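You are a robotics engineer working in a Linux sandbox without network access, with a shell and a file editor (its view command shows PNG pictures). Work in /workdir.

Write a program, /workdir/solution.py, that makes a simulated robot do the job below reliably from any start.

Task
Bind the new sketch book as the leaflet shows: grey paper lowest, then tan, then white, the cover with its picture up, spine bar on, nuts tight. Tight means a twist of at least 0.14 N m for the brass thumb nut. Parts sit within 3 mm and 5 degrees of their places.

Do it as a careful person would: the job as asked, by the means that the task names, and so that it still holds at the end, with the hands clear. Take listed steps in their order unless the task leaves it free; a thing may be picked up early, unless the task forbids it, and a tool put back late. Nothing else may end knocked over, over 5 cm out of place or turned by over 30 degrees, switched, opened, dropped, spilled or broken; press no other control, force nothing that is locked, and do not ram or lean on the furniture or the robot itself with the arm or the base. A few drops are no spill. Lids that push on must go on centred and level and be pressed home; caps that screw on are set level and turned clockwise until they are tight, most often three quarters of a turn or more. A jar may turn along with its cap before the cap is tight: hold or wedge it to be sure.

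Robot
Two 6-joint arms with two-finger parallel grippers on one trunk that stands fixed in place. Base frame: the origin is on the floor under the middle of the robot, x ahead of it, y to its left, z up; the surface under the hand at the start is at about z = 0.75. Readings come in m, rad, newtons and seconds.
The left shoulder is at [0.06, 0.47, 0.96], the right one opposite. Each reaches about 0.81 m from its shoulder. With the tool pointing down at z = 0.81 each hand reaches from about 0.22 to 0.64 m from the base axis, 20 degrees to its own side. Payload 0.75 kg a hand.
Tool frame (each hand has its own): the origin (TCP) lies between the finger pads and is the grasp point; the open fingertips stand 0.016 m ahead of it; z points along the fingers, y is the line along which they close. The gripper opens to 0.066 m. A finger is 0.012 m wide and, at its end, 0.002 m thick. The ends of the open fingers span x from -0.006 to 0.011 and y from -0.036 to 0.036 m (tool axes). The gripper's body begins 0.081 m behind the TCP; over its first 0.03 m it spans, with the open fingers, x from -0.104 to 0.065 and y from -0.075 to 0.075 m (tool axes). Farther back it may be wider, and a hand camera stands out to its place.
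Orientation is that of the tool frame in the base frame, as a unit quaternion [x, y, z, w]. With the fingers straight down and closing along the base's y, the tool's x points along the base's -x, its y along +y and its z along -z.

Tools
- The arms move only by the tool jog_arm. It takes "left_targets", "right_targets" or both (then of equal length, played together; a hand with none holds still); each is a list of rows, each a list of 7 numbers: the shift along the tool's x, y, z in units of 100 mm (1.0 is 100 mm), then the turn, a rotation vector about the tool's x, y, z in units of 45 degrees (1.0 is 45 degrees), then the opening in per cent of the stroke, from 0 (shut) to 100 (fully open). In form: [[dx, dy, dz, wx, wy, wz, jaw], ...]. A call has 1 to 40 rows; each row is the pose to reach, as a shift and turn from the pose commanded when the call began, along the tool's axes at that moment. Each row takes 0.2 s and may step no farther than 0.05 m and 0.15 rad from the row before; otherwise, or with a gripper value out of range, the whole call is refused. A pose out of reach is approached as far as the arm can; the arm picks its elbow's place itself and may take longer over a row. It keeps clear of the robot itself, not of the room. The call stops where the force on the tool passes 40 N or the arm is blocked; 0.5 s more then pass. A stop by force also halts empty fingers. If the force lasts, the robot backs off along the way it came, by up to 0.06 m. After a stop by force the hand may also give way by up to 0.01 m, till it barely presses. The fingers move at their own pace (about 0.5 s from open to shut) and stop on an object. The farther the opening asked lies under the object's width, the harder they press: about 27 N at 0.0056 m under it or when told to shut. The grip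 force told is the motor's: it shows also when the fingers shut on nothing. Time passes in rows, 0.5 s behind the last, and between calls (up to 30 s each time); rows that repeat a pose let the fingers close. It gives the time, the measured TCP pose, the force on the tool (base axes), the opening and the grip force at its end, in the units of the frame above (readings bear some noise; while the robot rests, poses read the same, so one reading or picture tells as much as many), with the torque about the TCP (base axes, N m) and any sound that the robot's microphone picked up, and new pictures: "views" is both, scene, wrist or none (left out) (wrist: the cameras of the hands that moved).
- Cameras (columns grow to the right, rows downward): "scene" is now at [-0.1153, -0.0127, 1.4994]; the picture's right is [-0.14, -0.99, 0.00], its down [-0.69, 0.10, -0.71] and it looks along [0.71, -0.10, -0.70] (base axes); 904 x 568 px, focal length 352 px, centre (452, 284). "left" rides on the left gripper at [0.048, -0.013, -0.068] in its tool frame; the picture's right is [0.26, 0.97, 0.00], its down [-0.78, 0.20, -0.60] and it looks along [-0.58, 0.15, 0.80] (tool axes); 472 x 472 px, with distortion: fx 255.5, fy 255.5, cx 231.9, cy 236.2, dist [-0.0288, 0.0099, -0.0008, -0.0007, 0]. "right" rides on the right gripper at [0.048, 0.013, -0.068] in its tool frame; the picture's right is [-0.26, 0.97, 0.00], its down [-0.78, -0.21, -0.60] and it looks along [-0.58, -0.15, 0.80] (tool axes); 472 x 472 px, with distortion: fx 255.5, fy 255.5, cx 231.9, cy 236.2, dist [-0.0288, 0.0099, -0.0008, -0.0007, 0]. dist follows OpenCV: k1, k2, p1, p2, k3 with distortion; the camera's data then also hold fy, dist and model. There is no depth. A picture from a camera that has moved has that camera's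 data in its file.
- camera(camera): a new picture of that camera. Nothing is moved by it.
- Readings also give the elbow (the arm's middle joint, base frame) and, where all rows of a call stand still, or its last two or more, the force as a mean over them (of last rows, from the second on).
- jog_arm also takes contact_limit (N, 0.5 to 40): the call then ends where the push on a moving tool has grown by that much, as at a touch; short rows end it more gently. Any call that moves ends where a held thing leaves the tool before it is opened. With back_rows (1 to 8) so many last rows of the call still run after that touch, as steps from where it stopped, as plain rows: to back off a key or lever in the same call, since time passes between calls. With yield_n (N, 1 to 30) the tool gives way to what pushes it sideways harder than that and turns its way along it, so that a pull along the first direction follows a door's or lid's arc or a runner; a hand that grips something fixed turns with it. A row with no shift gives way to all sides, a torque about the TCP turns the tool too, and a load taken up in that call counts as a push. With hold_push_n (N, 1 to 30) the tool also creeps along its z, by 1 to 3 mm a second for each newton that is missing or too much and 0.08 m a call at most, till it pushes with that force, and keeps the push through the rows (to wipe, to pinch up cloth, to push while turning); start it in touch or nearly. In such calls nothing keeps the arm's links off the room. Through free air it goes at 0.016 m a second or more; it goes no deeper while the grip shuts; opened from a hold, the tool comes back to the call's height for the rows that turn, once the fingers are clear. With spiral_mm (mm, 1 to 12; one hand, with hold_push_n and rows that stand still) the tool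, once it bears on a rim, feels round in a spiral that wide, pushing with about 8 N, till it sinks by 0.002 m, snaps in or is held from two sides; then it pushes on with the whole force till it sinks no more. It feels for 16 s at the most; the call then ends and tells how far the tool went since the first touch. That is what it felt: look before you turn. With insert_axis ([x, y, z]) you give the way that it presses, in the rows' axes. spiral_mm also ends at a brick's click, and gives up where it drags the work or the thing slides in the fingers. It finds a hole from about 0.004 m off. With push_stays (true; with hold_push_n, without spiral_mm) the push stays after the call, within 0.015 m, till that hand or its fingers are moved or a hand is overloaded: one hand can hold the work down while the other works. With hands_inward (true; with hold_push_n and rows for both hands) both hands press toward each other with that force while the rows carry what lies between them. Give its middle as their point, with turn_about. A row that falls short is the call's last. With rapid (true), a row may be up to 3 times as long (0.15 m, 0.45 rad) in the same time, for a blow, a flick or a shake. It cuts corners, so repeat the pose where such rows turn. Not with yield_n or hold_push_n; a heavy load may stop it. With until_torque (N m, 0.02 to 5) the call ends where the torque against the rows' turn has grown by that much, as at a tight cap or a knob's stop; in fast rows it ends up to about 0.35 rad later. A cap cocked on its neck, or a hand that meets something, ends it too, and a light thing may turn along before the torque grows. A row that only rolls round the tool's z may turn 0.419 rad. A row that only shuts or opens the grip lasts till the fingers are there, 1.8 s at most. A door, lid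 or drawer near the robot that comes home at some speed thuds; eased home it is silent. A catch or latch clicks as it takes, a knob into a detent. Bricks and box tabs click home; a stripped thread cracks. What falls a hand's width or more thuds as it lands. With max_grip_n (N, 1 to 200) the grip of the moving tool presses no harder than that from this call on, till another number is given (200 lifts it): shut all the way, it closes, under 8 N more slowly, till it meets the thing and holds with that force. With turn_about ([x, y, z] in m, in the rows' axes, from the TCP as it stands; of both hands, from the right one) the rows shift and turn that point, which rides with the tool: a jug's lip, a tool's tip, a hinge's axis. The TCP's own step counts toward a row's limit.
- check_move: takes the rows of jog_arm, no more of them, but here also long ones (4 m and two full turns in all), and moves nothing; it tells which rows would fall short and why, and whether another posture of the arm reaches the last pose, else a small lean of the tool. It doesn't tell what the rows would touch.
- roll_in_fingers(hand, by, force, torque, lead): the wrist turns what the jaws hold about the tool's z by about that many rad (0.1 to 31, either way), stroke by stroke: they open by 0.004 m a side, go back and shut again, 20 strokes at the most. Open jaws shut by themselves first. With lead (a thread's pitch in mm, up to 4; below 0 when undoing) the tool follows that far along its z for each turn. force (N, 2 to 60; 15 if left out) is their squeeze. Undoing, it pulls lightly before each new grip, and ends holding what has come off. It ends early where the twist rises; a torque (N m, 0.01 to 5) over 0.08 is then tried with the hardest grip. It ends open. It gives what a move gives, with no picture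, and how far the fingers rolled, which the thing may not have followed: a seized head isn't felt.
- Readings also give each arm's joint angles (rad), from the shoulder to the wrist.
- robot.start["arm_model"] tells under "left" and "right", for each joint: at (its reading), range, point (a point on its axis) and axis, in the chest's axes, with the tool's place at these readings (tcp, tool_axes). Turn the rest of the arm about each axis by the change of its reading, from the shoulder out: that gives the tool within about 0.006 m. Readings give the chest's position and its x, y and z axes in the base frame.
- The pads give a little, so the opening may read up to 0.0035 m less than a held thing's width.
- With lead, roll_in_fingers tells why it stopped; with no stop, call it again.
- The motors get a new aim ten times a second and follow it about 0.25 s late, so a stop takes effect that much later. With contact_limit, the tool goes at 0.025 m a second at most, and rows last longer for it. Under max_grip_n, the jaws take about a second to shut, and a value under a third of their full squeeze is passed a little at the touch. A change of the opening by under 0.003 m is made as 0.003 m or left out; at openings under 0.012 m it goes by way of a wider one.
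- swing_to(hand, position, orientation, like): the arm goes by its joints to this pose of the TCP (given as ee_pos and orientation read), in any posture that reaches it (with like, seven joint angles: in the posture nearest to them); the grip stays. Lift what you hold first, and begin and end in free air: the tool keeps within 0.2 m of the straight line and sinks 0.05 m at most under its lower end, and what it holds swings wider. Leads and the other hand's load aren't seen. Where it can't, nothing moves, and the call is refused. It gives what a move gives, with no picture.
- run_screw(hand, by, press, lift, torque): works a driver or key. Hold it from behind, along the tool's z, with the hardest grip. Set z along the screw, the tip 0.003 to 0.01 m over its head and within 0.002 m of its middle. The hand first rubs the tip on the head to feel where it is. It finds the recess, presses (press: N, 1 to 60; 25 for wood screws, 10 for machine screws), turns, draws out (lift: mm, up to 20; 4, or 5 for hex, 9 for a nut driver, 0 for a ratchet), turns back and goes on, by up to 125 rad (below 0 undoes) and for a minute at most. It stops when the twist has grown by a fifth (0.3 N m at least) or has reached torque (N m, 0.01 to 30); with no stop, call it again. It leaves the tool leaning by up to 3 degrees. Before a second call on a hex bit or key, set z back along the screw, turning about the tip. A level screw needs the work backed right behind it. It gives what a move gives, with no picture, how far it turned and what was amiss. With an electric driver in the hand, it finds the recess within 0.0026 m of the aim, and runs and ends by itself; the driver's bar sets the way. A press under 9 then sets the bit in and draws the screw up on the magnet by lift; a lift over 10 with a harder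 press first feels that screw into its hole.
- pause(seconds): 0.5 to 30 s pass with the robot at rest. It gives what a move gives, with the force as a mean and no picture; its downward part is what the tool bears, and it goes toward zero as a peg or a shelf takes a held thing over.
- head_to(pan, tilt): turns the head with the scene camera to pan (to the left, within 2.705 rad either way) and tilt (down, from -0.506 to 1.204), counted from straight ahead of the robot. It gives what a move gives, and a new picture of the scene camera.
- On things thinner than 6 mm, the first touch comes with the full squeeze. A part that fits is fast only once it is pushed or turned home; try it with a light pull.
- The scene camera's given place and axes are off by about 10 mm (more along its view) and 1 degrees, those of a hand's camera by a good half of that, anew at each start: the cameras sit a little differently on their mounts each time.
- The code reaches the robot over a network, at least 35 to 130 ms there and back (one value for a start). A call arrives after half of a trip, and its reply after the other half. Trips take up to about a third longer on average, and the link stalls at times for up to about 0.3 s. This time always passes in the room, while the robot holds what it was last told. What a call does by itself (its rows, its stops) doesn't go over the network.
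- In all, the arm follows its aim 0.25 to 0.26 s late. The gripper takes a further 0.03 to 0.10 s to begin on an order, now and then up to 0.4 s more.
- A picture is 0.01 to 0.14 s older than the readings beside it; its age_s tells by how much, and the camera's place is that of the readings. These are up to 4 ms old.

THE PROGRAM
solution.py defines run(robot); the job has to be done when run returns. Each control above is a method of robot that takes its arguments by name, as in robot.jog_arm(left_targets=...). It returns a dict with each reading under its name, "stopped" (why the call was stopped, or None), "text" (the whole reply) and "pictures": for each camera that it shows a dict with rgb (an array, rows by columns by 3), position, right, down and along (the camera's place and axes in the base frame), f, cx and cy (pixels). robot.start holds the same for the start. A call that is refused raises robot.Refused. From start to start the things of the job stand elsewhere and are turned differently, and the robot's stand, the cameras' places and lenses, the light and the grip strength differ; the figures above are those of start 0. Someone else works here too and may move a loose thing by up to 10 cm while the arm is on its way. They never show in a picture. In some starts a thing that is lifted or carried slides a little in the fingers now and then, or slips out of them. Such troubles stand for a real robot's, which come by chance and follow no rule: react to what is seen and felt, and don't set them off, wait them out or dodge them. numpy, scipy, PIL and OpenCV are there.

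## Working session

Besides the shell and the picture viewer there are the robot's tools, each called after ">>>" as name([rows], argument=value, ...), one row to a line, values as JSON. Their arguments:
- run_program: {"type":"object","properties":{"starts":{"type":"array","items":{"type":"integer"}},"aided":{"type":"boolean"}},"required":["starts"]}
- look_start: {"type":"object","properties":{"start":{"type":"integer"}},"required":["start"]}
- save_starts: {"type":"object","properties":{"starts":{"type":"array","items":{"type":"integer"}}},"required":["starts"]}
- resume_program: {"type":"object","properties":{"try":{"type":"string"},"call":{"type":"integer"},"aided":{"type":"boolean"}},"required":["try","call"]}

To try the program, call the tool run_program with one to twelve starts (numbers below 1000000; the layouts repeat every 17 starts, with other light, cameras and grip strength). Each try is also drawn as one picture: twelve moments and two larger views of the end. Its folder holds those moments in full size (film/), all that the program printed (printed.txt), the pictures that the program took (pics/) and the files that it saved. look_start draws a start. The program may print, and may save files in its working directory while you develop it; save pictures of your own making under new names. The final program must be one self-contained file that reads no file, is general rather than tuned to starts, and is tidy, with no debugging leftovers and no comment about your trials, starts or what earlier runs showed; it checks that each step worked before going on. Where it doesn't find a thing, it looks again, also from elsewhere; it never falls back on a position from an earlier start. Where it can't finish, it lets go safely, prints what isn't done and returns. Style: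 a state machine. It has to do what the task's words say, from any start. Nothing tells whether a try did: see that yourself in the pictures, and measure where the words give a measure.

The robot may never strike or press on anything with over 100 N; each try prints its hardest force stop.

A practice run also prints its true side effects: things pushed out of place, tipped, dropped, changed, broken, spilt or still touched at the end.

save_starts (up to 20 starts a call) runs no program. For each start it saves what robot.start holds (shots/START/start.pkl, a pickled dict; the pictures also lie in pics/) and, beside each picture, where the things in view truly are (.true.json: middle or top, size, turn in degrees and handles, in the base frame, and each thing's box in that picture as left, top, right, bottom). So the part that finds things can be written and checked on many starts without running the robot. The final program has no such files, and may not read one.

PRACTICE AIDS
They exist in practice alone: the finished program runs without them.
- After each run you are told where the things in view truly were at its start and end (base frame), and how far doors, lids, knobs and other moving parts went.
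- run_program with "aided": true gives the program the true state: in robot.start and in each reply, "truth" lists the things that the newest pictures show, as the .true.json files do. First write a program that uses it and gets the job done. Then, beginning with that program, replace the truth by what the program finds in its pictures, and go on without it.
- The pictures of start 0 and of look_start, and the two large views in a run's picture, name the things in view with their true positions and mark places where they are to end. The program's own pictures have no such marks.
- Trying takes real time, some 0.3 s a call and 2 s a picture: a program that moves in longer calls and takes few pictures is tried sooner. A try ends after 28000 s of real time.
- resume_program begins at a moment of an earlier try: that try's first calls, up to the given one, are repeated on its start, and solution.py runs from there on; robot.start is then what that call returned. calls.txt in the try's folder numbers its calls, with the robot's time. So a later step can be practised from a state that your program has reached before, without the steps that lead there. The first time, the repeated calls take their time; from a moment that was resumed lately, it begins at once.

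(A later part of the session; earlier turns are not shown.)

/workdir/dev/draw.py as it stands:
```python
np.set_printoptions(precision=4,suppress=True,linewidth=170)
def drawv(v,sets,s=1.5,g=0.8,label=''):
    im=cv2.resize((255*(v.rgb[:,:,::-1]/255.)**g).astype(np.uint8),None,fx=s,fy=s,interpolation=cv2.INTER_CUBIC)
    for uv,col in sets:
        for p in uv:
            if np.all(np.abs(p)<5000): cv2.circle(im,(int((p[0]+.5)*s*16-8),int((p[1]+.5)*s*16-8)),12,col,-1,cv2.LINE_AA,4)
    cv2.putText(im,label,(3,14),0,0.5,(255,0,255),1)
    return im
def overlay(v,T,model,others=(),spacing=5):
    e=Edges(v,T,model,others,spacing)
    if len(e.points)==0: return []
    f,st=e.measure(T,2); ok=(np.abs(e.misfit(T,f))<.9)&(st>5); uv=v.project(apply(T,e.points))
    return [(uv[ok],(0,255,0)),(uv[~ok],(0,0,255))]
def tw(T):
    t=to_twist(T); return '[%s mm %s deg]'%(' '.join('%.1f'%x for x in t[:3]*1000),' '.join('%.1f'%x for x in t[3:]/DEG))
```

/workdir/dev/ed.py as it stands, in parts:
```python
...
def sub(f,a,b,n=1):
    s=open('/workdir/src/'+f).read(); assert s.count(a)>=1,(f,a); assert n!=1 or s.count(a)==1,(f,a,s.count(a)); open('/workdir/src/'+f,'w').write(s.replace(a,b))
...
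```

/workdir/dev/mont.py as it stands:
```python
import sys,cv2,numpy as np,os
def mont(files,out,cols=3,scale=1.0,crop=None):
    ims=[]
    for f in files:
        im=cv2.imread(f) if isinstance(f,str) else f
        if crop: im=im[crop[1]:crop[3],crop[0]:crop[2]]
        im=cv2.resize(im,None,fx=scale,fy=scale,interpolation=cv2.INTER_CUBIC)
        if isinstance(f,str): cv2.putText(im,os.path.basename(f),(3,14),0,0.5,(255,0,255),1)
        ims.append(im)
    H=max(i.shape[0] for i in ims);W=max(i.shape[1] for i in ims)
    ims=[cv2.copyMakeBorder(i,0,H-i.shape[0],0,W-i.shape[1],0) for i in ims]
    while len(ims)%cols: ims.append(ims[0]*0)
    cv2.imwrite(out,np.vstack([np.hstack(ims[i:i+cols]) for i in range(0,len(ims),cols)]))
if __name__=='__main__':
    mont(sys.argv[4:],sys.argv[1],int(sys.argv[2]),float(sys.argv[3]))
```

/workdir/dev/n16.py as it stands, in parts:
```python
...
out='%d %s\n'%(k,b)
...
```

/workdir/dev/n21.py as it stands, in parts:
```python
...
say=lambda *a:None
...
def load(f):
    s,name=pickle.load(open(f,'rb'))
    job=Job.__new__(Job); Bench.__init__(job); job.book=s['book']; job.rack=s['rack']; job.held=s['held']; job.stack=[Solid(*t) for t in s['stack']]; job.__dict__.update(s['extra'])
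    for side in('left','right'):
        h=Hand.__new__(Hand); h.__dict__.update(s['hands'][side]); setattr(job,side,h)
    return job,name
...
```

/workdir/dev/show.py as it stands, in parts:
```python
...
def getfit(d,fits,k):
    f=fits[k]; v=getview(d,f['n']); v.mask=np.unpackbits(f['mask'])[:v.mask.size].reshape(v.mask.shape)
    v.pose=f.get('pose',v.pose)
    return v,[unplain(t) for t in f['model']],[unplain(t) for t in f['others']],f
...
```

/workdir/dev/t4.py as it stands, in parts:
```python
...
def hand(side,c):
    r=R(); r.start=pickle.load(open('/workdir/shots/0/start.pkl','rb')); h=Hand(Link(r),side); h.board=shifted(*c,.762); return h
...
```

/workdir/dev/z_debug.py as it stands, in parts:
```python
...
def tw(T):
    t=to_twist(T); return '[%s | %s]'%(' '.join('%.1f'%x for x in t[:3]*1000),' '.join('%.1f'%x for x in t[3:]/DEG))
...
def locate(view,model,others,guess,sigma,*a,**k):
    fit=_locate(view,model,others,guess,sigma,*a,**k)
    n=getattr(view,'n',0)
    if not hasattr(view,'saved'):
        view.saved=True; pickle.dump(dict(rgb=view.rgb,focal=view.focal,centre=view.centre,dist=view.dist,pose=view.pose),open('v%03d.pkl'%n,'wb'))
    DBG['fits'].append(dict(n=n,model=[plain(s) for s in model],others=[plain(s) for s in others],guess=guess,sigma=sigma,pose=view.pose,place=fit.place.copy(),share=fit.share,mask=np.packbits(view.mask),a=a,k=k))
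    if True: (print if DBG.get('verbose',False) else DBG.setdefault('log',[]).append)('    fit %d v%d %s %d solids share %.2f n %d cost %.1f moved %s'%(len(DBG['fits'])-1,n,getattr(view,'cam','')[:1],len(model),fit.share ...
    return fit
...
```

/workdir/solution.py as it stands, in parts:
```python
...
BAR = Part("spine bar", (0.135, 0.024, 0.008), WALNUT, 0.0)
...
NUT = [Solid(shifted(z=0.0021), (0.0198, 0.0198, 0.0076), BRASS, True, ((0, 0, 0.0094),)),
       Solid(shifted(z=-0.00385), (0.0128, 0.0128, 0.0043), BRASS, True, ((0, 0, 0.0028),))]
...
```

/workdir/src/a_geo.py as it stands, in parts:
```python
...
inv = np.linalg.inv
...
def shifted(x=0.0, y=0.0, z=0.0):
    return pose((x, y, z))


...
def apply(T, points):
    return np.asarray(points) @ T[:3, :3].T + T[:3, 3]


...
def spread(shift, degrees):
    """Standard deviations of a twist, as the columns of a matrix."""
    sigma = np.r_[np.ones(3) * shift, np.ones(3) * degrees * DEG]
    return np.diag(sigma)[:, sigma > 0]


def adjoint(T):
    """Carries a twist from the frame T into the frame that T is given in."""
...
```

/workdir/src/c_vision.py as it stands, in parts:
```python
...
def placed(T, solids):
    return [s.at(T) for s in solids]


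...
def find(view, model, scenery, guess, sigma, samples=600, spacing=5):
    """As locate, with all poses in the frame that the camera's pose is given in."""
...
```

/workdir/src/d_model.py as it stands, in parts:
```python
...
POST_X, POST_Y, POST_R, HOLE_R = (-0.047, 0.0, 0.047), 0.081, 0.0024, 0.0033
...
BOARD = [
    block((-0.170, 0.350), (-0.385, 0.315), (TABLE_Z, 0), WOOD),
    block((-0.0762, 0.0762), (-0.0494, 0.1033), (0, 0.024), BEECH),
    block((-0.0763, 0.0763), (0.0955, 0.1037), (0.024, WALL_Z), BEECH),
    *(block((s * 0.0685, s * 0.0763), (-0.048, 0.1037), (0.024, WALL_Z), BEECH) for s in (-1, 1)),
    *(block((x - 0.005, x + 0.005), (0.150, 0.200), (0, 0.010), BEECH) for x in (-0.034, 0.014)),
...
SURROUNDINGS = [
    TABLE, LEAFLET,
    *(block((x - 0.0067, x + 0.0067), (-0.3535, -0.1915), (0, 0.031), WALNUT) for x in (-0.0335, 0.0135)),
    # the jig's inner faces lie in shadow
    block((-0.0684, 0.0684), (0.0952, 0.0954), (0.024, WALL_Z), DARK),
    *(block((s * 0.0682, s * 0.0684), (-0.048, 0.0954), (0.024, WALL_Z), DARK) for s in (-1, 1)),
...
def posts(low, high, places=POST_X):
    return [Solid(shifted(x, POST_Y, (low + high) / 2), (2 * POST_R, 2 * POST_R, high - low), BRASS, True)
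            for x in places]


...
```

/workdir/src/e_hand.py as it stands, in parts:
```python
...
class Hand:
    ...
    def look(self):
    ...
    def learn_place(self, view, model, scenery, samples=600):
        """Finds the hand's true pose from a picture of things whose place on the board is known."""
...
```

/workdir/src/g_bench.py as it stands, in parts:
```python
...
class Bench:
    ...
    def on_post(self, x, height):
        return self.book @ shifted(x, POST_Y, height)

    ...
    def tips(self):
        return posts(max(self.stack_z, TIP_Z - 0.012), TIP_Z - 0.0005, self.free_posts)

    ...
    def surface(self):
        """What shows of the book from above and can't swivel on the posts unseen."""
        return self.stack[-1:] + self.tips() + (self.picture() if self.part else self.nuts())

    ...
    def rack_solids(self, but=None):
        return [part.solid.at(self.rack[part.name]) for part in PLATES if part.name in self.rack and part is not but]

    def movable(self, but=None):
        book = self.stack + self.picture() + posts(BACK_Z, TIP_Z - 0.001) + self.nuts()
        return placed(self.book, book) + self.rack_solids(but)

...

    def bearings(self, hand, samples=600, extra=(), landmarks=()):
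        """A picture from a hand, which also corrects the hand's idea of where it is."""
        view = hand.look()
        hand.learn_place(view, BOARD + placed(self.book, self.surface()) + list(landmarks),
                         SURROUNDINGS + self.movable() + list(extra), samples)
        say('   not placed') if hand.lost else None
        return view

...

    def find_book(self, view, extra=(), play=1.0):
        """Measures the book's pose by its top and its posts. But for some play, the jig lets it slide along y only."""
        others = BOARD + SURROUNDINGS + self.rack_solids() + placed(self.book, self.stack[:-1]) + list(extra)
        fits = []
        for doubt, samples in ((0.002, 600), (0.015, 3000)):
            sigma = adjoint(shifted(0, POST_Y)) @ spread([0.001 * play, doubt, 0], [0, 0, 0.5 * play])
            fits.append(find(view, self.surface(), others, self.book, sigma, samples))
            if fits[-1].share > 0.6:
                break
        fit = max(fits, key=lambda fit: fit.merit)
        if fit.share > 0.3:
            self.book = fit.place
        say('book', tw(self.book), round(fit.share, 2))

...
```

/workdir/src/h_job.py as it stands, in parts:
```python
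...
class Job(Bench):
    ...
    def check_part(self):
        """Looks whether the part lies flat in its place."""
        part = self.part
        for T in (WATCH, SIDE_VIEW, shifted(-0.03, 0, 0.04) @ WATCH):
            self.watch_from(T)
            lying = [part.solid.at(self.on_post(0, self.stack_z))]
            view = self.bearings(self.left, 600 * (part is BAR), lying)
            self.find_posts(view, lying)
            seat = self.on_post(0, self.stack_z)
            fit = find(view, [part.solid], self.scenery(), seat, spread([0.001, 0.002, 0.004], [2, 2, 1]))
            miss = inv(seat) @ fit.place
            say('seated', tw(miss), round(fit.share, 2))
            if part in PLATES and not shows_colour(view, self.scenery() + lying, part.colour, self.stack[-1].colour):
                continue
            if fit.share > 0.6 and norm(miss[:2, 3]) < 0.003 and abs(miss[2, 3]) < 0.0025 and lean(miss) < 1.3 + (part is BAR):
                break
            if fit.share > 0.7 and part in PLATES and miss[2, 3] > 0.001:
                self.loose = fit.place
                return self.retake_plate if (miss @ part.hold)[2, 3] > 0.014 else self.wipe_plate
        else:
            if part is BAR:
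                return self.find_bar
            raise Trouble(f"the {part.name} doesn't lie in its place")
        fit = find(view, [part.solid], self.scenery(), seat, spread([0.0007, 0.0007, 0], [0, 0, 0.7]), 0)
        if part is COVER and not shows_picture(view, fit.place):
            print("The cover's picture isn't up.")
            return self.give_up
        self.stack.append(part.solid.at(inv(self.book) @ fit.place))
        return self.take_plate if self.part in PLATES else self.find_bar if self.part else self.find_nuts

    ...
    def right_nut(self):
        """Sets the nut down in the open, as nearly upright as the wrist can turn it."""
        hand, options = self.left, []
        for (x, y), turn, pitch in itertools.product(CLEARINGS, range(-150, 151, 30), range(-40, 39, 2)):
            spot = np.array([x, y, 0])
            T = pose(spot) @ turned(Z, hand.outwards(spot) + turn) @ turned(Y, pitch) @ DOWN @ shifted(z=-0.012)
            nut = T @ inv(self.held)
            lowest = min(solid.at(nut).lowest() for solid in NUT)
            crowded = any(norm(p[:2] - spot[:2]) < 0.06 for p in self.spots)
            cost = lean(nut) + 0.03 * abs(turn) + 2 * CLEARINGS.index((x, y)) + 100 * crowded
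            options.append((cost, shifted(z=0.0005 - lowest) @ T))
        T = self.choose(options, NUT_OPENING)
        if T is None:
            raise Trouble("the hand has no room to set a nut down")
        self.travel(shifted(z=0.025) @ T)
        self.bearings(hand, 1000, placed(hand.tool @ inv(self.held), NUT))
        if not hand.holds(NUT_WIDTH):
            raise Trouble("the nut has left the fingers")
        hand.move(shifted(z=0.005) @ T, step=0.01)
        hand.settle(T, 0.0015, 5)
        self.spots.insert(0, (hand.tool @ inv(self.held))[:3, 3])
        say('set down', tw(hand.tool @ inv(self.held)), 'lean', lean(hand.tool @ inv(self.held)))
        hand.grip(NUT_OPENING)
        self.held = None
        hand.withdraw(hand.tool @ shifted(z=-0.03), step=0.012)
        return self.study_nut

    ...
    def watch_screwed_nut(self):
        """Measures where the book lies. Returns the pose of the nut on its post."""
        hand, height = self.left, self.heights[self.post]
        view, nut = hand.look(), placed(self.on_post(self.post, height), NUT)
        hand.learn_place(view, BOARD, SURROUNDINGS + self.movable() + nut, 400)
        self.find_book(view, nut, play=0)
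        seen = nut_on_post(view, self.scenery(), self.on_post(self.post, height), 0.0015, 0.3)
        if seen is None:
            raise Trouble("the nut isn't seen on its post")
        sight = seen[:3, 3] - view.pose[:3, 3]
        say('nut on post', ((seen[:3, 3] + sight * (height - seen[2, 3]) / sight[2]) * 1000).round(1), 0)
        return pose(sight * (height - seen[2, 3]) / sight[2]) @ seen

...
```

View /workdir/v/a.png

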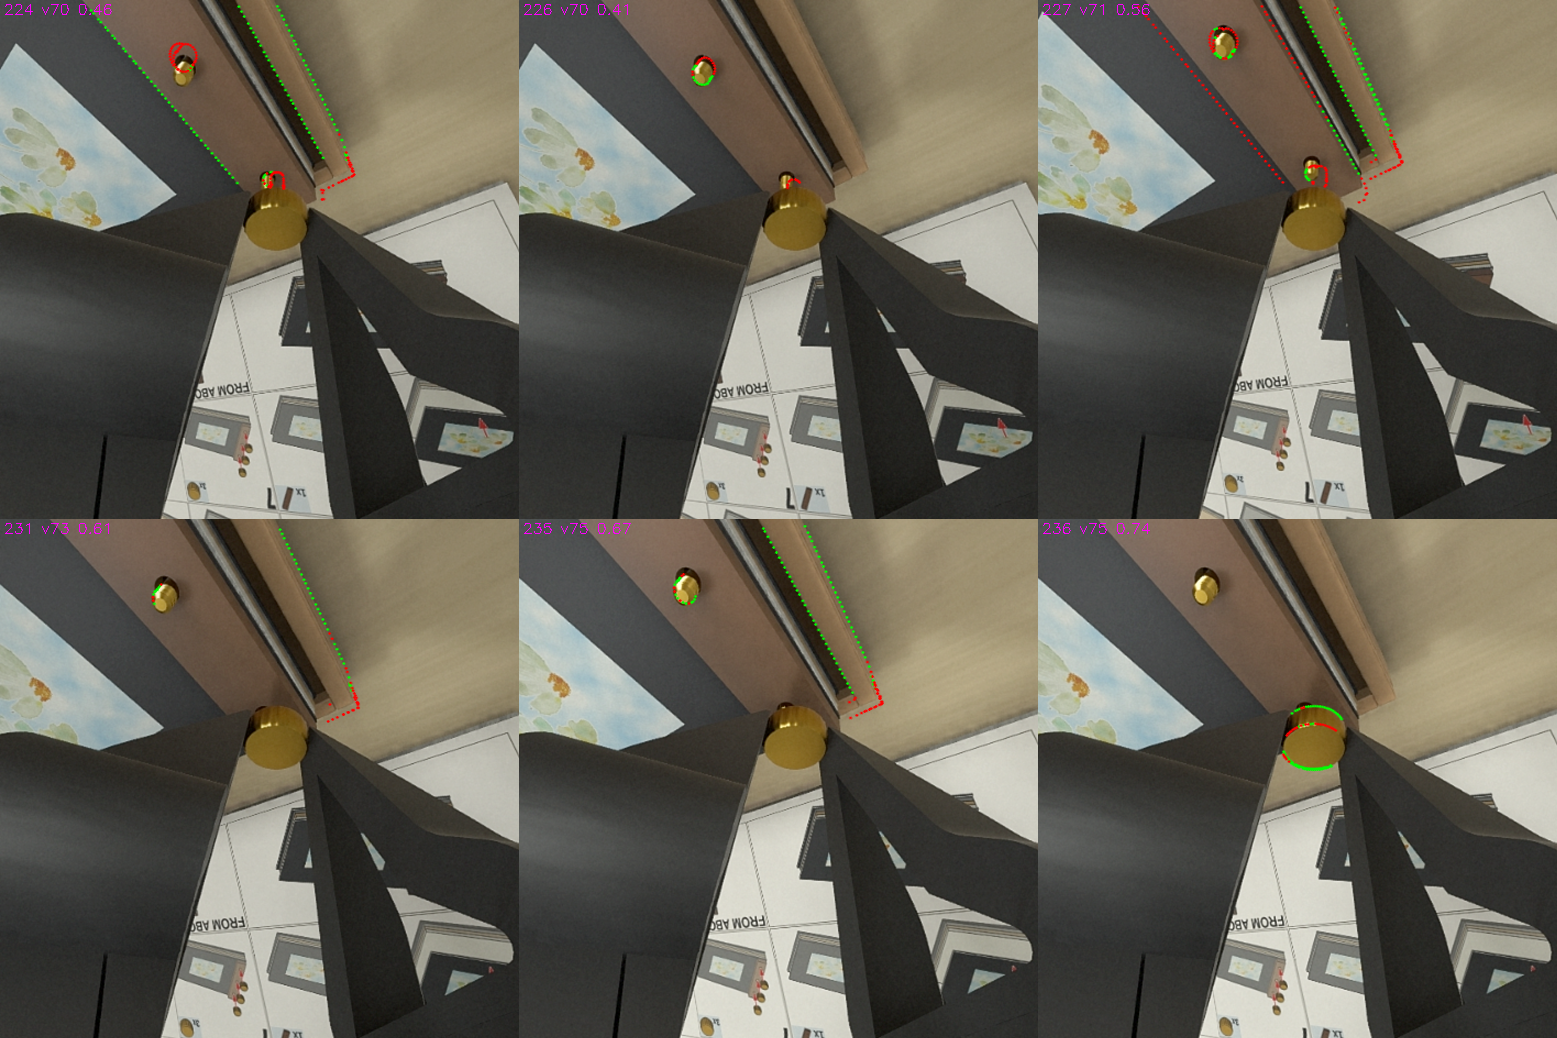

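```bash
cd /workdir && awk '/^\[14[0-9] /{p=1} /^\[169 /{p=0} p' runs/051_start49/log.txt | sed 's/ bras.*//' | cut -c1-170 | tail -50; sed -n '/^def locate/,/^def find/p;/^def find(/,/^$/p' src/c_vision.py
```

```text
    fit 139 v54 l 1 solids share 0.91 n 156 cost 0.0 moved [-0.0 -0.0 0.0 | -0.0 -0.0 0.0]
[144 201s] holes [[-0.2, -0.3, 4.0], [-0.2, -0.5, 4.1], [-0.2, -0.7, 4.1]] aim 3.0 aside [0. 0. 0.] [8.1, -12.5, -2.0]
[146 202s]      truth back[0.424, -0.095, 0.804] y-90.0 t0 spin[0.426, -0.008, 0.827] y-90.0 t0
    fit 140 v55 l 12 solids share 0.68 n 49 cost 18.0 moved [-3.6 -0.7 -0.2 | -0.0 -0.3 -0.3]
    fit 141 v55 l 1 solids share 0.92 n 159 cost 0.9 moved [-0.0 1.8 0.4 | 0.1 0.2 0.1]
[146 202s] holes [[1.5, 3.3, 0.9], [1.5, 3.5, 0.9], [1.5, 3.6, 0.8]] aim -0.9 aside [0. 0. 0.] [-7.7, 10.1, 1.6]
[148 204s]      truth back[0.425, -0.095, 0.804] y-90.0 t0 spin[0.424, -0.01, 0.829] y-90.0 t0
    fit 142 v56 l 12 solids share 0.49 n 26 cost 1.7 moved [-0.2 -0.9 -0.1 | 0.0 -0.0 -0.0]
    fit 143 v56 l 12 solids share 0.55 n 33 cost 0.5 moved [-2.3 -1.4 -0.7 | 0.0 -0.0 0.0]
[148 204s]    not placed
    fit 144 v56 l 1 solids share 0.94 n 162 cost 0.9 moved [0.0 -1.8 -0.5 | -0.1 -0.0 -0.0]
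[148 204s] holes [[-0.5, 0.2, 2.4], [-0.5, 0.2, 2.1], [-0.5, 0.3, 1.9]] aim 4.0 aside [0. 0. 0.] [-6.3, 9.9, -0.8]
[150 205s]      truth back[0.425, -0.095, 0.804] y-90.0 t0 spin[0.424, -0.012, 0.827] y-90.0 t0
    fit 145 v57 l 12 solids share 0.58 n 37 cost 6.2 moved [-1.6 -1.1 0.0 | -0.0 -0.2 -0.1]
    fit 146 v57 l 12 solids share 0.61 n 35 cost 0.3 moved [-2.5 -1.2 -0.5 | 0.0 -0.1 0.0]
[150 205s]    not placed
    fit 147 v57 l 1 solids share 0.91 n 157 cost 0.1 moved [-0.0 -0.0 0.0 | 0.0 0.2 0.0]
[150 205s] holes [[-0.9, -1.8, 0.2], [-0.9, -1.9, 0.0], [-0.9, -2.0, -0.1]] aim -2.6 aside [0. 0. 0.] [8.2, -12.6, -1.4]
[152 207s]      truth back[0.425, -0.095, 0.804] y-90.0 t0 spin[0.424, -0.01, 0.827] y-90.0 t0
    fit 148 v58 l 12 solids share 0.64 n 40 cost 7.0 moved [-1.5 -1.3 0.4 | 0.0 -0.2 -0.1]
    fit 149 v58 l 1 solids share 0.94 n 161 cost 0.2 moved [0.0 0.9 0.4 | -0.1 0.0 0.1]
[152 207s] holes [[0.1, 1.9, 1.4], [0.1, 2.1, 1.3], [0.1, 2.2, 1.2]] aim 1.0 aside [0. 0. 0.] [7.0, -11.3, -1.6]
[154 208s]      truth back[0.425, -0.095, 0.804] y-90.0 t0 spin[0.424, -0.01, 0.827] y-90.0 t0
    fit 150 v59 l 12 solids share 0.68 n 40 cost 4.0 moved [-0.8 -1.4 0.3 | 0.0 -0.1 -0.0]
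    fit 151 v59 l 1 solids share 0.95 n 163 cost 0.0 moved [0.1 -0.1 -0.2 | -0.1 0.1 0.0]
[154 208s] holes [[0.1, 1.5, 1.5], [0.1, 1.5, 1.5], [0.1, 1.5, 1.5]] aim 1.4 aside [0. 0. 0.] [-7.3, 10.5, 1.7]
[156 209s]      truth back[0.425, -0.095, 0.804] y-90.0 t0 spin[0.425, -0.015, 0.823] y-90.0 t1
    fit 152 v60 l 12 solids share 0.79 n 110 cost 3.2 moved [-1.4 0.3 -0.6 | 0.0 0.1 -0.0]
    fit 153 v60 l 1 solids share 0.93 n 160 cost 0.4 moved [-0.3 -0.2 -0.2 | -0.2 0.6 -0.1]
[156 209s] holes [[0.5, -1.7, -2.2], [0.5, -1.8, -2.6], [0.5, -1.9, -2.9]] aim -3.5 aside [0. 0. 0.] [-1.4, 1.1, 1.2]
[158 210s]      truth back[0.425, -0.095, 0.804] y-90.0 t0 spin[0.424, -0.013, 0.818] y-90.0 t0
    fit 154 v61 l 12 solids share 0.65 n 96 cost 2.2 moved [-0.9 0.2 -0.5 | 0.0 0.1 -0.1]
    fit 155 v61 l 1 solids share 0.89 n 151 cost 0.1 moved [0.1 -0.1 -0.1 | 0.2 0.0 -0.0]
[158 210s] holes [[-0.5, -0.3, -8.3], [-0.5, -0.3, -8.3], [-0.5, -0.2, -8.3]] aim -7.2 aside [0. 0. 0.] [1.3, -0.5, 2.4]
[158 210s] == release_bar
[161 214s] == check_part
[163 219s]      truth back[0.425, -0.1, 0.804] y-90.0 t0 spin[0.425, -0.018, 0.811] y-90.0 t0
    fit 156 v62 l 12 solids share 0.46 n 117 cost 10.5 moved [2.1 -1.9 -3.1 | 0.1 0.0 -0.2]
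    fit 157 v62 l 3 solids share 0.04 n 3 cost 1.2 moved [0.0 -1.1 0.0 | 0.0 0.0 0.1]
[163 219s] posts [-0.5 -0.1 0.0 | 0.0 -0.0 -0.0] 0.04
    fit 158 v62 l 1 solids share 0.79 n 138 cost 22.7 moved [0.0 -9.5 0.7 | 0.9 -0.1 -0.1]
[163 219s] seated [0.0 -9.5 0.7 | 0.9 -0.1 -0.1] 0.79
[166 222s]      truth back[0.425, -0.1, 0.804] y-90.0 t0 spin[0.425, -0.018, 0.811] y-90.0 t0
    fit 159 v63 l 12 solids share 0.63 n 203 cost 23.6 moved [-2.5 4.8 -0.2 | 0.3 0.2 -0.0]
    fit 160 v63 l 3 solids share 0.37 n 29 cost 0.5 moved [0.1 -0.7 0.0 | -0.0 -0.0 -0.1]
[166 222s] posts [-0.5 -0.1 0.0 | 0.0 -0.0 -0.0] 0.37
    fit 161 v63 l 1 solids share 0.80 n 69 cost 1.5 moved [-0.5 -1.7 0.2 | 1.2 0.2 -0.4]
[166 222s] seated [-0.5 -1.7 0.2 | 1.2 0.2 -0.4] 0.8
    fit 162 v63 l 1 solids share 0.77 n 68 cost 8.0 moved [-0.4 -1.9 0.0 | -0.0 -0.0 -0.2]
[166 222s] == find_nuts
def locate(view, model, others, guess, sigma, samples=1500, spacing=5):
    """Finds a model near a guess of its pose in the camera's frame; sigma spans the doubt about it."""
    rng = np.random.default_rng(0)
    best = np.zeros((1, sigma.shape[1]))
    starts = list(best)
    if samples:
        z = 1.2 * rng.normal(size=(samples, sigma.shape[1]))
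        for reach, scatter in ((6, 0.3), (4, 0.15), (3, 0.08), (2, 0.0)):
            T = guess @ from_twist(sigma @ best[0] * (reach < 4))
            edges = Edges(view, T, model, others, 3 * spacing, min(reach, 3))
            if len(edges.points) < 5:
                break
            score = edges.score(guess, z @ sigma.T, reach) - 0.003 * (z * z).sum(1)
            pixels = np.linalg.qr(edges.slopes(T) @ sigma / math.sqrt(len(edges.points)), mode="r")
            best = distinct(z[np.argsort(-score)], max(10, samples // 200) if scatter else 4, pixels / max(reach, 3))
            z = np.vstack([best, best[rng.integers(len(best), size=samples // 2)]
                           + scatter * rng.normal(size=(samples // 2, sigma.shape[1]))])
        starts += list(best[:4])
    trials = [refine(view, model, others, guess, sigma, z, (5, 4, 3, 2), 2 * spacing) for z in starts]
    z = max(trials, key=lambda trial: trial[0].merit)[1]
    return refine(view, model, others, guess, sigma, z, (3, 2, 2, 2), spacing)[0]


def find(view, model, scenery, guess, sigma, samples=600, spacing=5):
def find(view, model, scenery, guess, sigma, samples=600, spacing=5):
    """As locate, with all poses in the frame that the camera's pose is given in."""
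    back = inv(view.pose)
    fit = locate(view, model, placed(back, scenery), back @ guess, sigma, samples, spacing)
    fit.place = view.pose @ fit.place
    return fit
```

```bash
cd /workdir && python - <<'E'
import re,glob,numpy as np,collections
S=collections.defaultdict(list)
for f in sorted(glob.glob('runs/0[45][0-9]_*/log.txt')):
    if not re.search(r'runs/(04[0-6]|050)',f): continue
    st=None;n=0
    for l in open(f):
        m=re.search(r'== (\w+)',l)
        if m: st=m.group(1); n+= st=='carry_bar'
        m=re.search(r'\] (posts|book) \[.*\] ([\d.]+)$',l)
        if m: S[(m.group(1),st,n>0)].append(float(m.group(2)))
for k,v in S.items(): print(k,len(v),np.percentile(v,[1,5,10,25,50,75]).round(2))
E
ls runs | cut -c1-3 | uniq -c | tail -14; sed -n '/^class Fit/,/^class /p' src/c_vision.py | head -30
```

```text
('book', 'check_posts', False) 1 [0.62 0.62 0.62 0.62 0.62 0.62]
('posts', 'check_part', False) 220 [0.64 0.69 0.71 0.75 0.82 0.85]
('book', 'carry_plate', False) 136 [0.63 0.65 0.7  0.74 0.81 0.87]
('posts', 'check_part', True) 29 [0.66 0.69 0.73 0.79 0.85 0.89]
('posts', 'seat_nut', True) 88 [0.26 0.48 0.57 0.63 0.74 0.78]
('book', 'turn_nut', True) 602 [0.2  0.24 0.26 0.32 0.4  0.53]
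('book', 'tighten_nut', True) 177 [0.21 0.26 0.29 0.35 0.41 0.49]
('book', 'check_posts', True) 251 [0.57 0.66 0.68 0.7  0.73 0.78]
      1 039
      1 040
      1 041
      6 042
     12 043
      1 044
      4 045
      1 046
     12 047
     12 048
      1 049
     12 050
      3 051
      1 reg
class Fit:
    place: np.ndarray          # of the model, in the camera's frame
    share: float = 0.0         # of the expected edges that were found
    count: int = 0
    cost: float = 0.0          # squared distance from the guess, in standard deviations
    information: np.ndarray = field(default_factory=lambda: np.zeros((6, 6)))

    @property
    def merit(self):
        return self.share * min(1.0, self.count / 25) - 0.003 * self.cost


def refine(view, model, others, guess, sigma, z, reaches, spacing):
    """Draws the model's edges onto those of the picture. Its pose is guess @ twist(sigma @ z)."""
    fit = Fit(guess)
    for step, reach in enumerate(reaches):
        T = guess @ from_twist(sigma @ z)
        if step % 2 == 0:
            edges = Edges(view, T, model, others, spacing)
            if len(edges.points) < 8:
                return fit, z
        found, strength = edges.measure(T, reach)
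        trust = np.clip((strength - 2) / 8, 0, 1)
        for _ in range(3):
            back = np.eye(6)
            back[:3, :3] = rot(sigma[3:] @ z).T
            misfit, slopes = edges.misfit(T, found), edges.slopes(T)
            weight = trust / (1 + (misfit / (0.4 * reach)) ** 2) ** 2
            J = slopes @ back @ sigma
            z = z - np.linalg.solve(J.T @ (J * weight[:, None]) + np.eye(len(z)), J.T @ (weight * misfit) + z)
```

```bash
cd /workdir && grep -v "^    fit" runs/051_start53/log.txt | grep -v "truth back" | grep -n "no room" | head -2; grep -v "^    fit" runs/051_start53/log.txt | grep -v "truth back" | grep -B22 -m1 "no room" | cut -c1-170; cat dev/lib.py | head -30
```

```text
449:[619 793s] TROUBLE the hand has no room to set a nut down
452:[619 793s] TROUBLE the hand has no room to set a nut down
[601 779s] nut-post [-0.  -0.7  7.7] aim 8.0 [1.8, -3.0, -3.5] across 6.4 along -4.3
[603 781s]    slid [0.2 -0.2 0.4 | 0.0 0.0 0.0] 0.78
[603 781s] nut-post [ 2.3 -1.1  8.2] aim -2.0 [-6.1, 3.7, 15.7] across 8.2 along -2.8
[605 782s]    slid [0.3 0.5 -0.6 | 0.0 0.0 0.0] 0.78
[605 782s] nut-post [ 2.  -1.4  7.1] aim 8.0 [-5.8, 3.5, 11.6] across 7.2 along -2.2
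[607 784s]    slid [-0.8 -0.7 0.7 | -0.0 -0.0 -0.0] 0.79
[607 784s] nut-post [ 0.3 -0.2  8.3] aim 8.0 [3.2, -3.8, -1.1] across 6.9 along -4.7
[609 785s]    slid [0.6 0.6 -0.2 | -0.0 0.0 -0.0] 0.76
[609 785s] nut-post [ 2.6 -1.1  8.1] aim -2.0 [-2.7, 0.4, 16.7] across 8.2 along -2.5
[611 787s]    slid [-0.5 -0.6 -0.5 | 0.0 -0.0 0.0] 0.75
[611 787s] nut-post [ 2.2 -1.4  7.1] aim 8.0 [-4.3, 3.3, 12.5] across 7.3 along -2.2
[613 788s]    slid [0.7 0.5 0.1 | 0.0 0.0 0.0] 0.78
[613 788s] nut-post [ 0.2 -0.7  7.5] aim 8.0 [12.3, -9.8, 1.7] across 6.4 along -4.1
[615 790s]    slid [-0.0 0.1 0.3 | -0.0 -0.0 0.0] 0.75
[615 790s] nut-post [ 2.6 -2.1  7.9] aim -2.0 [-0.1, -1.6, 18.8] across 8.4 along -2.0
[617 791s]    slid [-0.1 -0.3 -0.3 | -0.0 -0.0 0.0] 0.79
[617 791s] nut-post [-0.3 -0.7  7.6] aim 8.0 [14.8, -12.0, 0.3] across 6.2 along -4.5
[619 793s]    slid [-0.4 -0.3 0.5 | 0.0 -0.0 0.0] 0.8
[619 793s] nut-post [ 0.4 -1.4  7. ] aim -2.0 [-2.5, 1.2, 16.6] across 6.3 along -3.3
[619 793s] TROUBLE the nut doesn't go onto its post
[619 793s] == recover
[619 793s] == right_nut
[619 793s] TROUBLE the hand has no room to set a nut down
import sys,pickle,json,time,glob,os
sys.path.insert(0,'/workdir/dev')
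from mont import mont
for f_ in sorted(glob.glob('/workdir/src/[a-y]_*.py')): exec(compile(open(f_).read(),f_,'exec'))
exec(open('/workdir/dev/draw.py').read())
```

```bash
cd /workdir && cat > dev/n40.py <<'E'
exec(open('/workdir/dev/lib.py').read())
s,name=pickle.load(open('runs/051_start53/state619.pkl','rb'))
np.set_printoptions(precision=4,suppress=True)
print(name,inv(s['held']),s['extra'])
E
python dev/n40.py; grep -v "^    fit" runs/051_start53/log.txt | awk -F'[][ ]' '$2+0>=560 && $2+0<=590' | cut -c1-220 | head -50
```

```text
give_up [[-0.6957  0.5868 -0.4144  0.0076]
 [ 0.6376  0.7701  0.0203 -0.0014]
 [ 0.331  -0.2501 -0.9099  0.0003]
 [ 0.      0.      0.      1.    ]] {'spots': [array([-0.026 ,  0.1415,  0.0072])], 'heights': {0.047: 0.06292490129168601}, 'firm': Counter({0.047: 5}), 'post': 0.0, 'surveyed': True, 'loose': array([[ 1.    , -0.    ,  0.    ,  0.1374],
       [-0.    ,  1.    , -0.    ,  0.2208],
       [ 0.    ,  0.    ,  1.    ,  0.0089],
       [ 0.    ,  0.    ,  0.    ,  1.    ]]), 'strokes': Counter(), 'troubles': 26, 'rounds': Counter({0.047: 9, 0.0: 2})}
[562 737s]      truth back[0.52, 0.01, 0.804] y-90.0 t0 spin[0.52, 0.09, 0.811] y-90.0 t0 bras[0.494, 0.152, 0.771] y113.0 t37 bras[0.521, 0.091, 0.826] y117.0 t0 bras[0.568, 0.091, 0.825] y-82.0 t0
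[562 737s] book [-1.5 -0.7 -0.0 | 0.0 -0.0 -0.4] 0.31
[562 737s]   post [0.6 -0.3 2.0 | -0.0 -0.0 0.0] 0.64 0.252
[562 737s] nut on post [-0.8 80.7 64.3] 0
[563 739s]    low tip [-0.2  1.  61.6] lean 5.1 j6 -2.69 w 30.4 0.0 F [1.7, -2.2, 1.7] Tz -0.03
[565 741s]    shut tip [-0.1  1.  60.7] lean 5.1 j6 -2.69 w 20.0 13.7 F [0.3, -0.6, 7.9] Tz -0.03
[566 743s]    turned 2.0 firm 0 height 64 tip [ 0.7  1.6 59.9] lean 5.0 j6 -0.70 w 20.0 12.7 F [-7.4, 5.2, 2.9] Tz 0.02
[568 744s]      truth back[0.52, 0.011, 0.806] y-90.0 t1 spin[0.519, 0.091, 0.815] y-90.0 t1 bras[0.494, 0.152, 0.771] y113.0 t37 bras[0.519, 0.091, 0.829] y9.0 t1 bras[0.566, 0.091, 0.828] y-82.0 t1
[568 744s] PULL 0.0 lean 5 rose 3.5 (14, 1)
[573 751s]      truth back[0.52, 0.011, 0.804] y-90.0 t0 spin[0.519, 0.091, 0.811] y-90.0 t0 bras[0.494, 0.152, 0.771] y113.0 t37 bras[0.52, 0.092, 0.826] y9.0 t0 bras[0.567, 0.092, 0.825] y-82.0 t0
[573 751s] book [-1.5 -0.7 -0.0 | 0.0 -0.0 -0.4] 0.29
[573 751s]   post [0.5 0.4 4.4 | 0.0 0.0 0.0] 0.62 0.265
[573 751s] nut on post [-2.3 80.9 63.3] 0
[575 754s]    low tip [-3.4  2.9 61.3] lean 5.1 j6 2.88 w 29.9 0.0 F [-1.7, 0.6, 1.5] Tz 0.00
[576 755s]    shut tip [-4.6  2.5 58.6] lean 4.8 j6 2.88 w 19.1 33.7 F [-5.7, 4.6, 0.6] Tz 0.01
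[580 760s]      truth back[0.517, 0.014, 0.804] y-90.0 t0 spin[0.515, 0.094, 0.811] y-89.0 t0 bras[0.49, 0.155, 0.771] y113.0 t37 bras[0.514, 0.095, 0.83] y163.0 t4 bras[0.563, 0.095, 0.825] y-82.0 t0
[582 762s] == seat_nut
[583 762s]      truth back[0.517, 0.014, 0.804] y-90.0 t0 spin[0.515, 0.094, 0.811] y-89.0 t0 bras[0.49, 0.155, 0.771] y113.0 t37 bras[0.515, 0.096, 0.848] y163.0 t4 bras[0.563, 0.095, 0.825] y-82.0 t0
[583 762s]    slid [0.7 0.6 0.0 | 0.0 -0.0 0.0] 0.41
[583 762s]    slid wide [-4.8 3.9 6.5 | -3.0 -2.2 -0.1] 0.59
[583 762s] posts [-1.5 -0.7 -0.0 | 0.0 -0.0 -0.4] 0.33
[585 764s]      truth back[0.517, 0.014, 0.804] y-90.0 t0 spin[0.515, 0.094, 0.811] y-89.0 t0 bras[0.49, 0.155, 0.771] y113.0 t37 bras[0.521, 0.093, 0.829] y163.0 t2 bras[0.563, 0.095, 0.825] y-82.0 t0
[585 764s]    slid [-0.0 0.1 0.4 | -0.0 0.0 -0.0] 0.58
[585 764s] nut-post [ 1.  -0.3  8.8] aim 8.0 [-10.8, 10.0, 0.7] across 5.5 along -6.9
[587 766s]      truth back[0.517, 0.014, 0.804] y-90.0 t0 spin[0.516, 0.094, 0.811] y-89.0 t0 bras[0.49, 0.155, 0.771] y113.0 t37 bras[0.522, 0.091, 0.827] y165.0 t20 bras[0.563, 0.095, 0.825] y-82.0 t0
[587 766s]    slid [0.7 -0.3 -0.2 | 0.0 0.0 0.0] 0.37
[587 766s]    slid wide [-1.3 1.1 4.4 | 14.0 16.8 0.5] 0.8
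[587 766s] nut-post [ 1.1 -1.   8.4] aim -2.0 [10.0, -7.0, 13.4] across 5.8 along -6.3
[589 770s]      truth back[0.517, 0.014, 0.804] y-90.0 t0 spin[0.516, 0.094, 0.811] y-90.0 t0 bras[0.49, 0.155, 0.771] y113.0 t37 bras[0.523, 0.09, 0.827] y163.0 t2 bras[0.563, 0.095, 0.825] y-82.0 t0
[589 770s]    slid [-0.0 0.7 -0.2 | 0.0 0.0 0.0] 0.81
[589 770s] nut-post [ 1.2 -1.5  5.2] aim -2.0 [7.4, -6.7, 2.9] across 5.3 along -1.7
```

```bash
cd /workdir && python - <<'E'
exec(open('dev/ed.py').read())
sub('h_job.py',"options.append((cost, shifted(z=0.0005 - lowest) @ T))","options.append((cost, shifted(z=max(0.0005 - lowest, 0.005)) @ T))")
sub('g_bench.py','''    def bearings(self, hand, samples=600, extra=(), landmarks=()):
        """A picture from a hand, which also corrects the hand's idea of where it is."""
        view = hand.look()
        hand.learn_place(view, BOARD + placed(self.book, self.surface()) + list(landmarks),
                         SURROUNDINGS + self.movable() + list(extra), samples)
''','''    def bearings(self, hand, samples=600, extra=(), landmarks=(), trust_book=True):
        """A picture from a hand, which also corrects the hand's idea of where it is."""
        view, book = hand.look(), placed(self.book, self.surface()) if trust_book else []
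        hand.learn_place(view, BOARD + book + list(landmarks), SURROUNDINGS + self.movable() + list(extra), samples)
''')
s=open('src/g_bench.py').read()
i=s.index('    def find_book(')
s=s[:i]+'''    def fit_book(self, view, model, others, play, searches, least, spacing):
        """Measures the book's pose by a model of some of it, in ever wider searches. The jig lets it slide along y only."""
        others, fits = BOARD + SURROUNDINGS + self.rack_solids() + others, []
        for doubt, samples in searches:
            sigma = adjoint(shifted(0, POST_Y)) @ spread([0.001 * play, doubt, 0], [0, 0, 0.5 * play])
            fits.append(find(view, model, others, self.book, sigma, samples, spacing))
            if fits[-1].share > least + 0.3 * (spacing > 3) + 0.1 * (spacing <= 3):
                break
        fit = max(fits, key=lambda fit: fit.merit)
        if fit.share > least:
            self.book = fit.place
        say('book' if spacing > 3 else 'posts', tw(self.book), round(fit.share, 2))

    def find_book(self, view, extra=(), play=1.0):
        """Measures the book's pose by its top and its posts."""
        others = placed(self.book, self.stack[:-1]) + list(extra)
        self.fit_book(view, self.surface(), others, play, ((0.002, 600), (0.015, 3000)), 0.3, 5)

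    def find_posts(self, view, extra=()):
        """Refines the book's pose by the tips of its posts."""
        others = placed(self.book, self.stack) + list(extra)
        self.fit_book(view, self.tips(), others, 0.75, ((0.001, 300), (0.005, 2000)), 0.4, 3)
'''
open('/tmp/g.py','w').write(s)
E
git -C /workdir status 2>/dev/null | head -1; cat dev/ed.py
```

```text
import re
def sub(f,a,b,n=1):
    s=open('/workdir/src/'+f).read(); assert s.count(a)>=1,(f,a); assert n!=1 or s.count(a)==1,(f,a,s.count(a)); open('/workdir/src/'+f,'w').write(s.replace(a,b))
def body(f,name,new,indent='    '):
    s=open('/workdir/src/'+f).read()
    m=re.search(r'^%sdef %s\(.*?(?=\n\n%s(def |@|# ----)|\n\n\n|\Z)'%(indent,name,indent),s,re.S|re.M); assert m,name
    open('/workdir/src/'+f,'w').write(s[:m.start()]+new.strip('\n')+('\n' if m.end()==len(s) else '')+s[m.end():])
```

```bash
cd /workdir && cat > dev/n41.py <<'E'
import sys; sys.argv=['x']
exec(open('/workdir/dev/show.py').read().split("if __name__")[0])
import re
from multiprocessing import Pool
def work(d):
    fits=pickle.load(open(d+'/fits.pkl','rb')); L=open(d+'/log.txt').read().split('\n'); out=[]; st=None
    for i,l in enumerate(L):
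        m=re.search(r'== (\w+)',l)
        if m: st=m.group(1)
        if '] posts [' in l:
            k=int(L[i-1].split()[1]); v,m,o,f=getfit(d,fits,k)
            a=locate(v,m,o,f['guess'],f['sigma'],300,3)
            sig=adjoint(shifted(0,POST_Y))@spread([0.0007,0.005,0],[0,0,0.4])
            b=locate(v,m,o,f['guess'],sig,2000,3)
            dd=apply(inv(a.place)@b.place,[0,POST_Y,0.06])-[0,POST_Y,0.06]
            out.append((d[-11:],k,st,a.share,a.merit,b.share,b.merit,dd[0]*1000,dd[1]*1000))
    return out
with Pool(6) as p: R=sum(p.map(work,sorted(glob.glob('/workdir/runs/050_*')+glob.glob('/workdir/runs/051_start49')+glob.glob('/workdir/runs/043_*'))),[])
print(len(R))
for r in R:
    if abs(r[-1])>0.8 or r[3]<0.5: print('%s %d %s narrow %.2f %.2f wide %.2f %.2f d %.1f %.1f'%r)
E
nproc; time python dev/n41.py
```

```text
2
219
043_start21 473 seat_nut narrow 0.27 0.12 wide 0.27 0.14 d -0.0 0.1
050_start45 210 seat_nut narrow 0.44 0.43 wide 0.42 0.42 d -0.4 0.9
050_start48 218 seat_nut narrow 0.46 0.45 wide 0.48 0.47 d -0.0 -0.0
050_start51 109 check_part narrow 0.49 0.49 wide 0.50 0.50 d 0.0 0.0
050_start51 222 seat_nut narrow 0.42 0.42 wide 0.48 0.48 d 0.2 -0.7
051_start49 157 check_part narrow 0.04 0.00 wide 0.84 0.82 d 0.7 -8.6
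051_start49 160 check_part narrow 0.37 0.37 wide 0.38 0.38 d 0.1 -0.4
051_start49 226 seat_nut narrow 0.41 0.31 wide 0.44 0.37 d 0.3 -1.3
051_start49 498 seat_nut narrow 0.40 0.39 wide 0.37 0.36 d -0.0 -0.0
051_start49 532 seat_nut narrow 0.42 0.32 wide 0.42 0.34 d -0.0 0.1
051_start49 783 seat_nut narrow 0.20 0.09 wide 0.14 0.04 d -1.2 9.8
051_start49 1000 seat_nut narrow 0.33 0.28 wide 0.31 0.24 d -0.1 -1.0
051_start49 1175 seat_nut narrow 0.00 -0.00 wide 0.15 0.02 d 0.1 2.0
051_start49 1282 seat_nut narrow 0.00 0.00 wide 0.90 0.50 d -0.7 -7.5
051_start49 1486 seat_nut narrow 0.00 0.00 wide 0.91 0.39 d 0.0 -6.9
051_start49 1776 seat_nut narrow 0.00 0.00 wide 0.97 0.26 d 0.4 -7.6
051_start49 2074 seat_nut narrow 0.00 0.00 wide 0.82 0.45 d 0.2 -6.8
real	0m31.078s
user	0m56.196s
sys	0m1.765s
```

```bash
cd /workdir && python - <<'E'
exec(open('dev/ed.py').read())
s=open('src/g_bench.py').read()
i=s.index('    def find_book(')
s=s[:i]+'''    def fit_book(self, view, model, others, searches, play, spacing):
        """The best fit of some of the book's solids in ever wider searches. But for some play, it can slide along y only."""
        others, fits = BOARD + SURROUNDINGS + self.rack_solids() + others, []
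        for doubt, samples in searches:
            sigma = adjoint(shifted(0, POST_Y)) @ spread([0.001 * play, doubt, 0], [0, 0, 0.5 * play])
            fits.append(find(view, model, others, self.book, sigma, samples, spacing))
            if fits[-1].share > 0.6:
                break
        return max(fits, key=lambda fit: fit.merit)

    def find_book(self, view, extra=(), play=1.0):
        """Measures the book's pose by its top and its posts."""
        others = placed(self.book, self.stack[:-1]) + list(extra)
        fit = self.fit_book(view, self.surface(), others, ((0.002, 600), (0.015, 3000)), play, 5)
        if fit.share > 0.3:
            self.book = fit.place
        say('book', tw(self.book), round(fit.share, 2))

    def find_posts(self, view, extra=()):
        """Measures the book's pose by the tips of its posts."""
        others = placed(self.book, self.stack) + list(extra)
        fit = self.fit_book(view, self.tips(), others, ((0.001, 300), (0.005, 2000)), 0.75, 3)
        if fit.share > 0.4:
            self.book = fit.place
        say('posts', tw(self.book), round(fit.share, 2))

'''
open('src/g_bench.py','w').write(s)
sub('h_job.py',"view = self.bearings(self.left, 600 * (part is BAR), lying)","view = self.bearings(self.left, 600 * (part is BAR), lying, trust_book=False)")
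sub('h_job.py','''        view, nut = hand.look(), placed(self.on_post(self.post, height), NUT)
        hand.learn_place(view, BOARD, SURROUNDINGS + self.movable() + nut, 400)
''','''        nut = placed(self.on_post(self.post, height), NUT)
        view = self.bearings(hand, 400, nut, trust_book=False)
''')
sub('h_job.py','''        hand, height = self.left, self.heights[self.post]
        nut = placed(self.on_post(self.post, height), NUT)
        view = self.bearings(hand, 400, nut, trust_book=False)
''','''        height = self.heights[self.post]
        nut = placed(self.on_post(self.post, height), NUT)
        view = self.bearings(self.left, 400, nut, trust_book=False)
''')
E
cat dev/mk.sh dev/x2.py dev/sum.sh; dev/mk.sh dev/z_debug.py dev/x2.py; python -c "
import ast;ast.parse(open('solution.py').read())"
```

```text
#!/bin/bash
cd /workdir; cat src/[a-y]_*.py "$@" > solution.py; python dev/lint.py; python -c "exec(open('solution.py').read())"
def run(robot):
    job=Job(robot); DBG['link']=job.link; truth_hook()
    try: job.run()
    finally: dump()
#!/bin/bash
for d in /workdir/runs/$1*; do echo "#### $d"; grep "==\|TROUBLE\|STOPPED\|SOUND\|twists\|spots\|rest \|not placed" $d/log.txt | sed 's/np.float64//g; s/stopped in row//' | awk '/== turn_nut/{n++; next} /== (carry|bring|release|thread|check_part|take_plate|recover|survey|study_rack|find_board)/{next} {if(n){printf "turn x%d | ",n;n=0}; printf "%s | ", substr($0,1,130)} END{print ""}' | sed 's/ [0-9]*s\] */] /g; s/== //g'; done
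```

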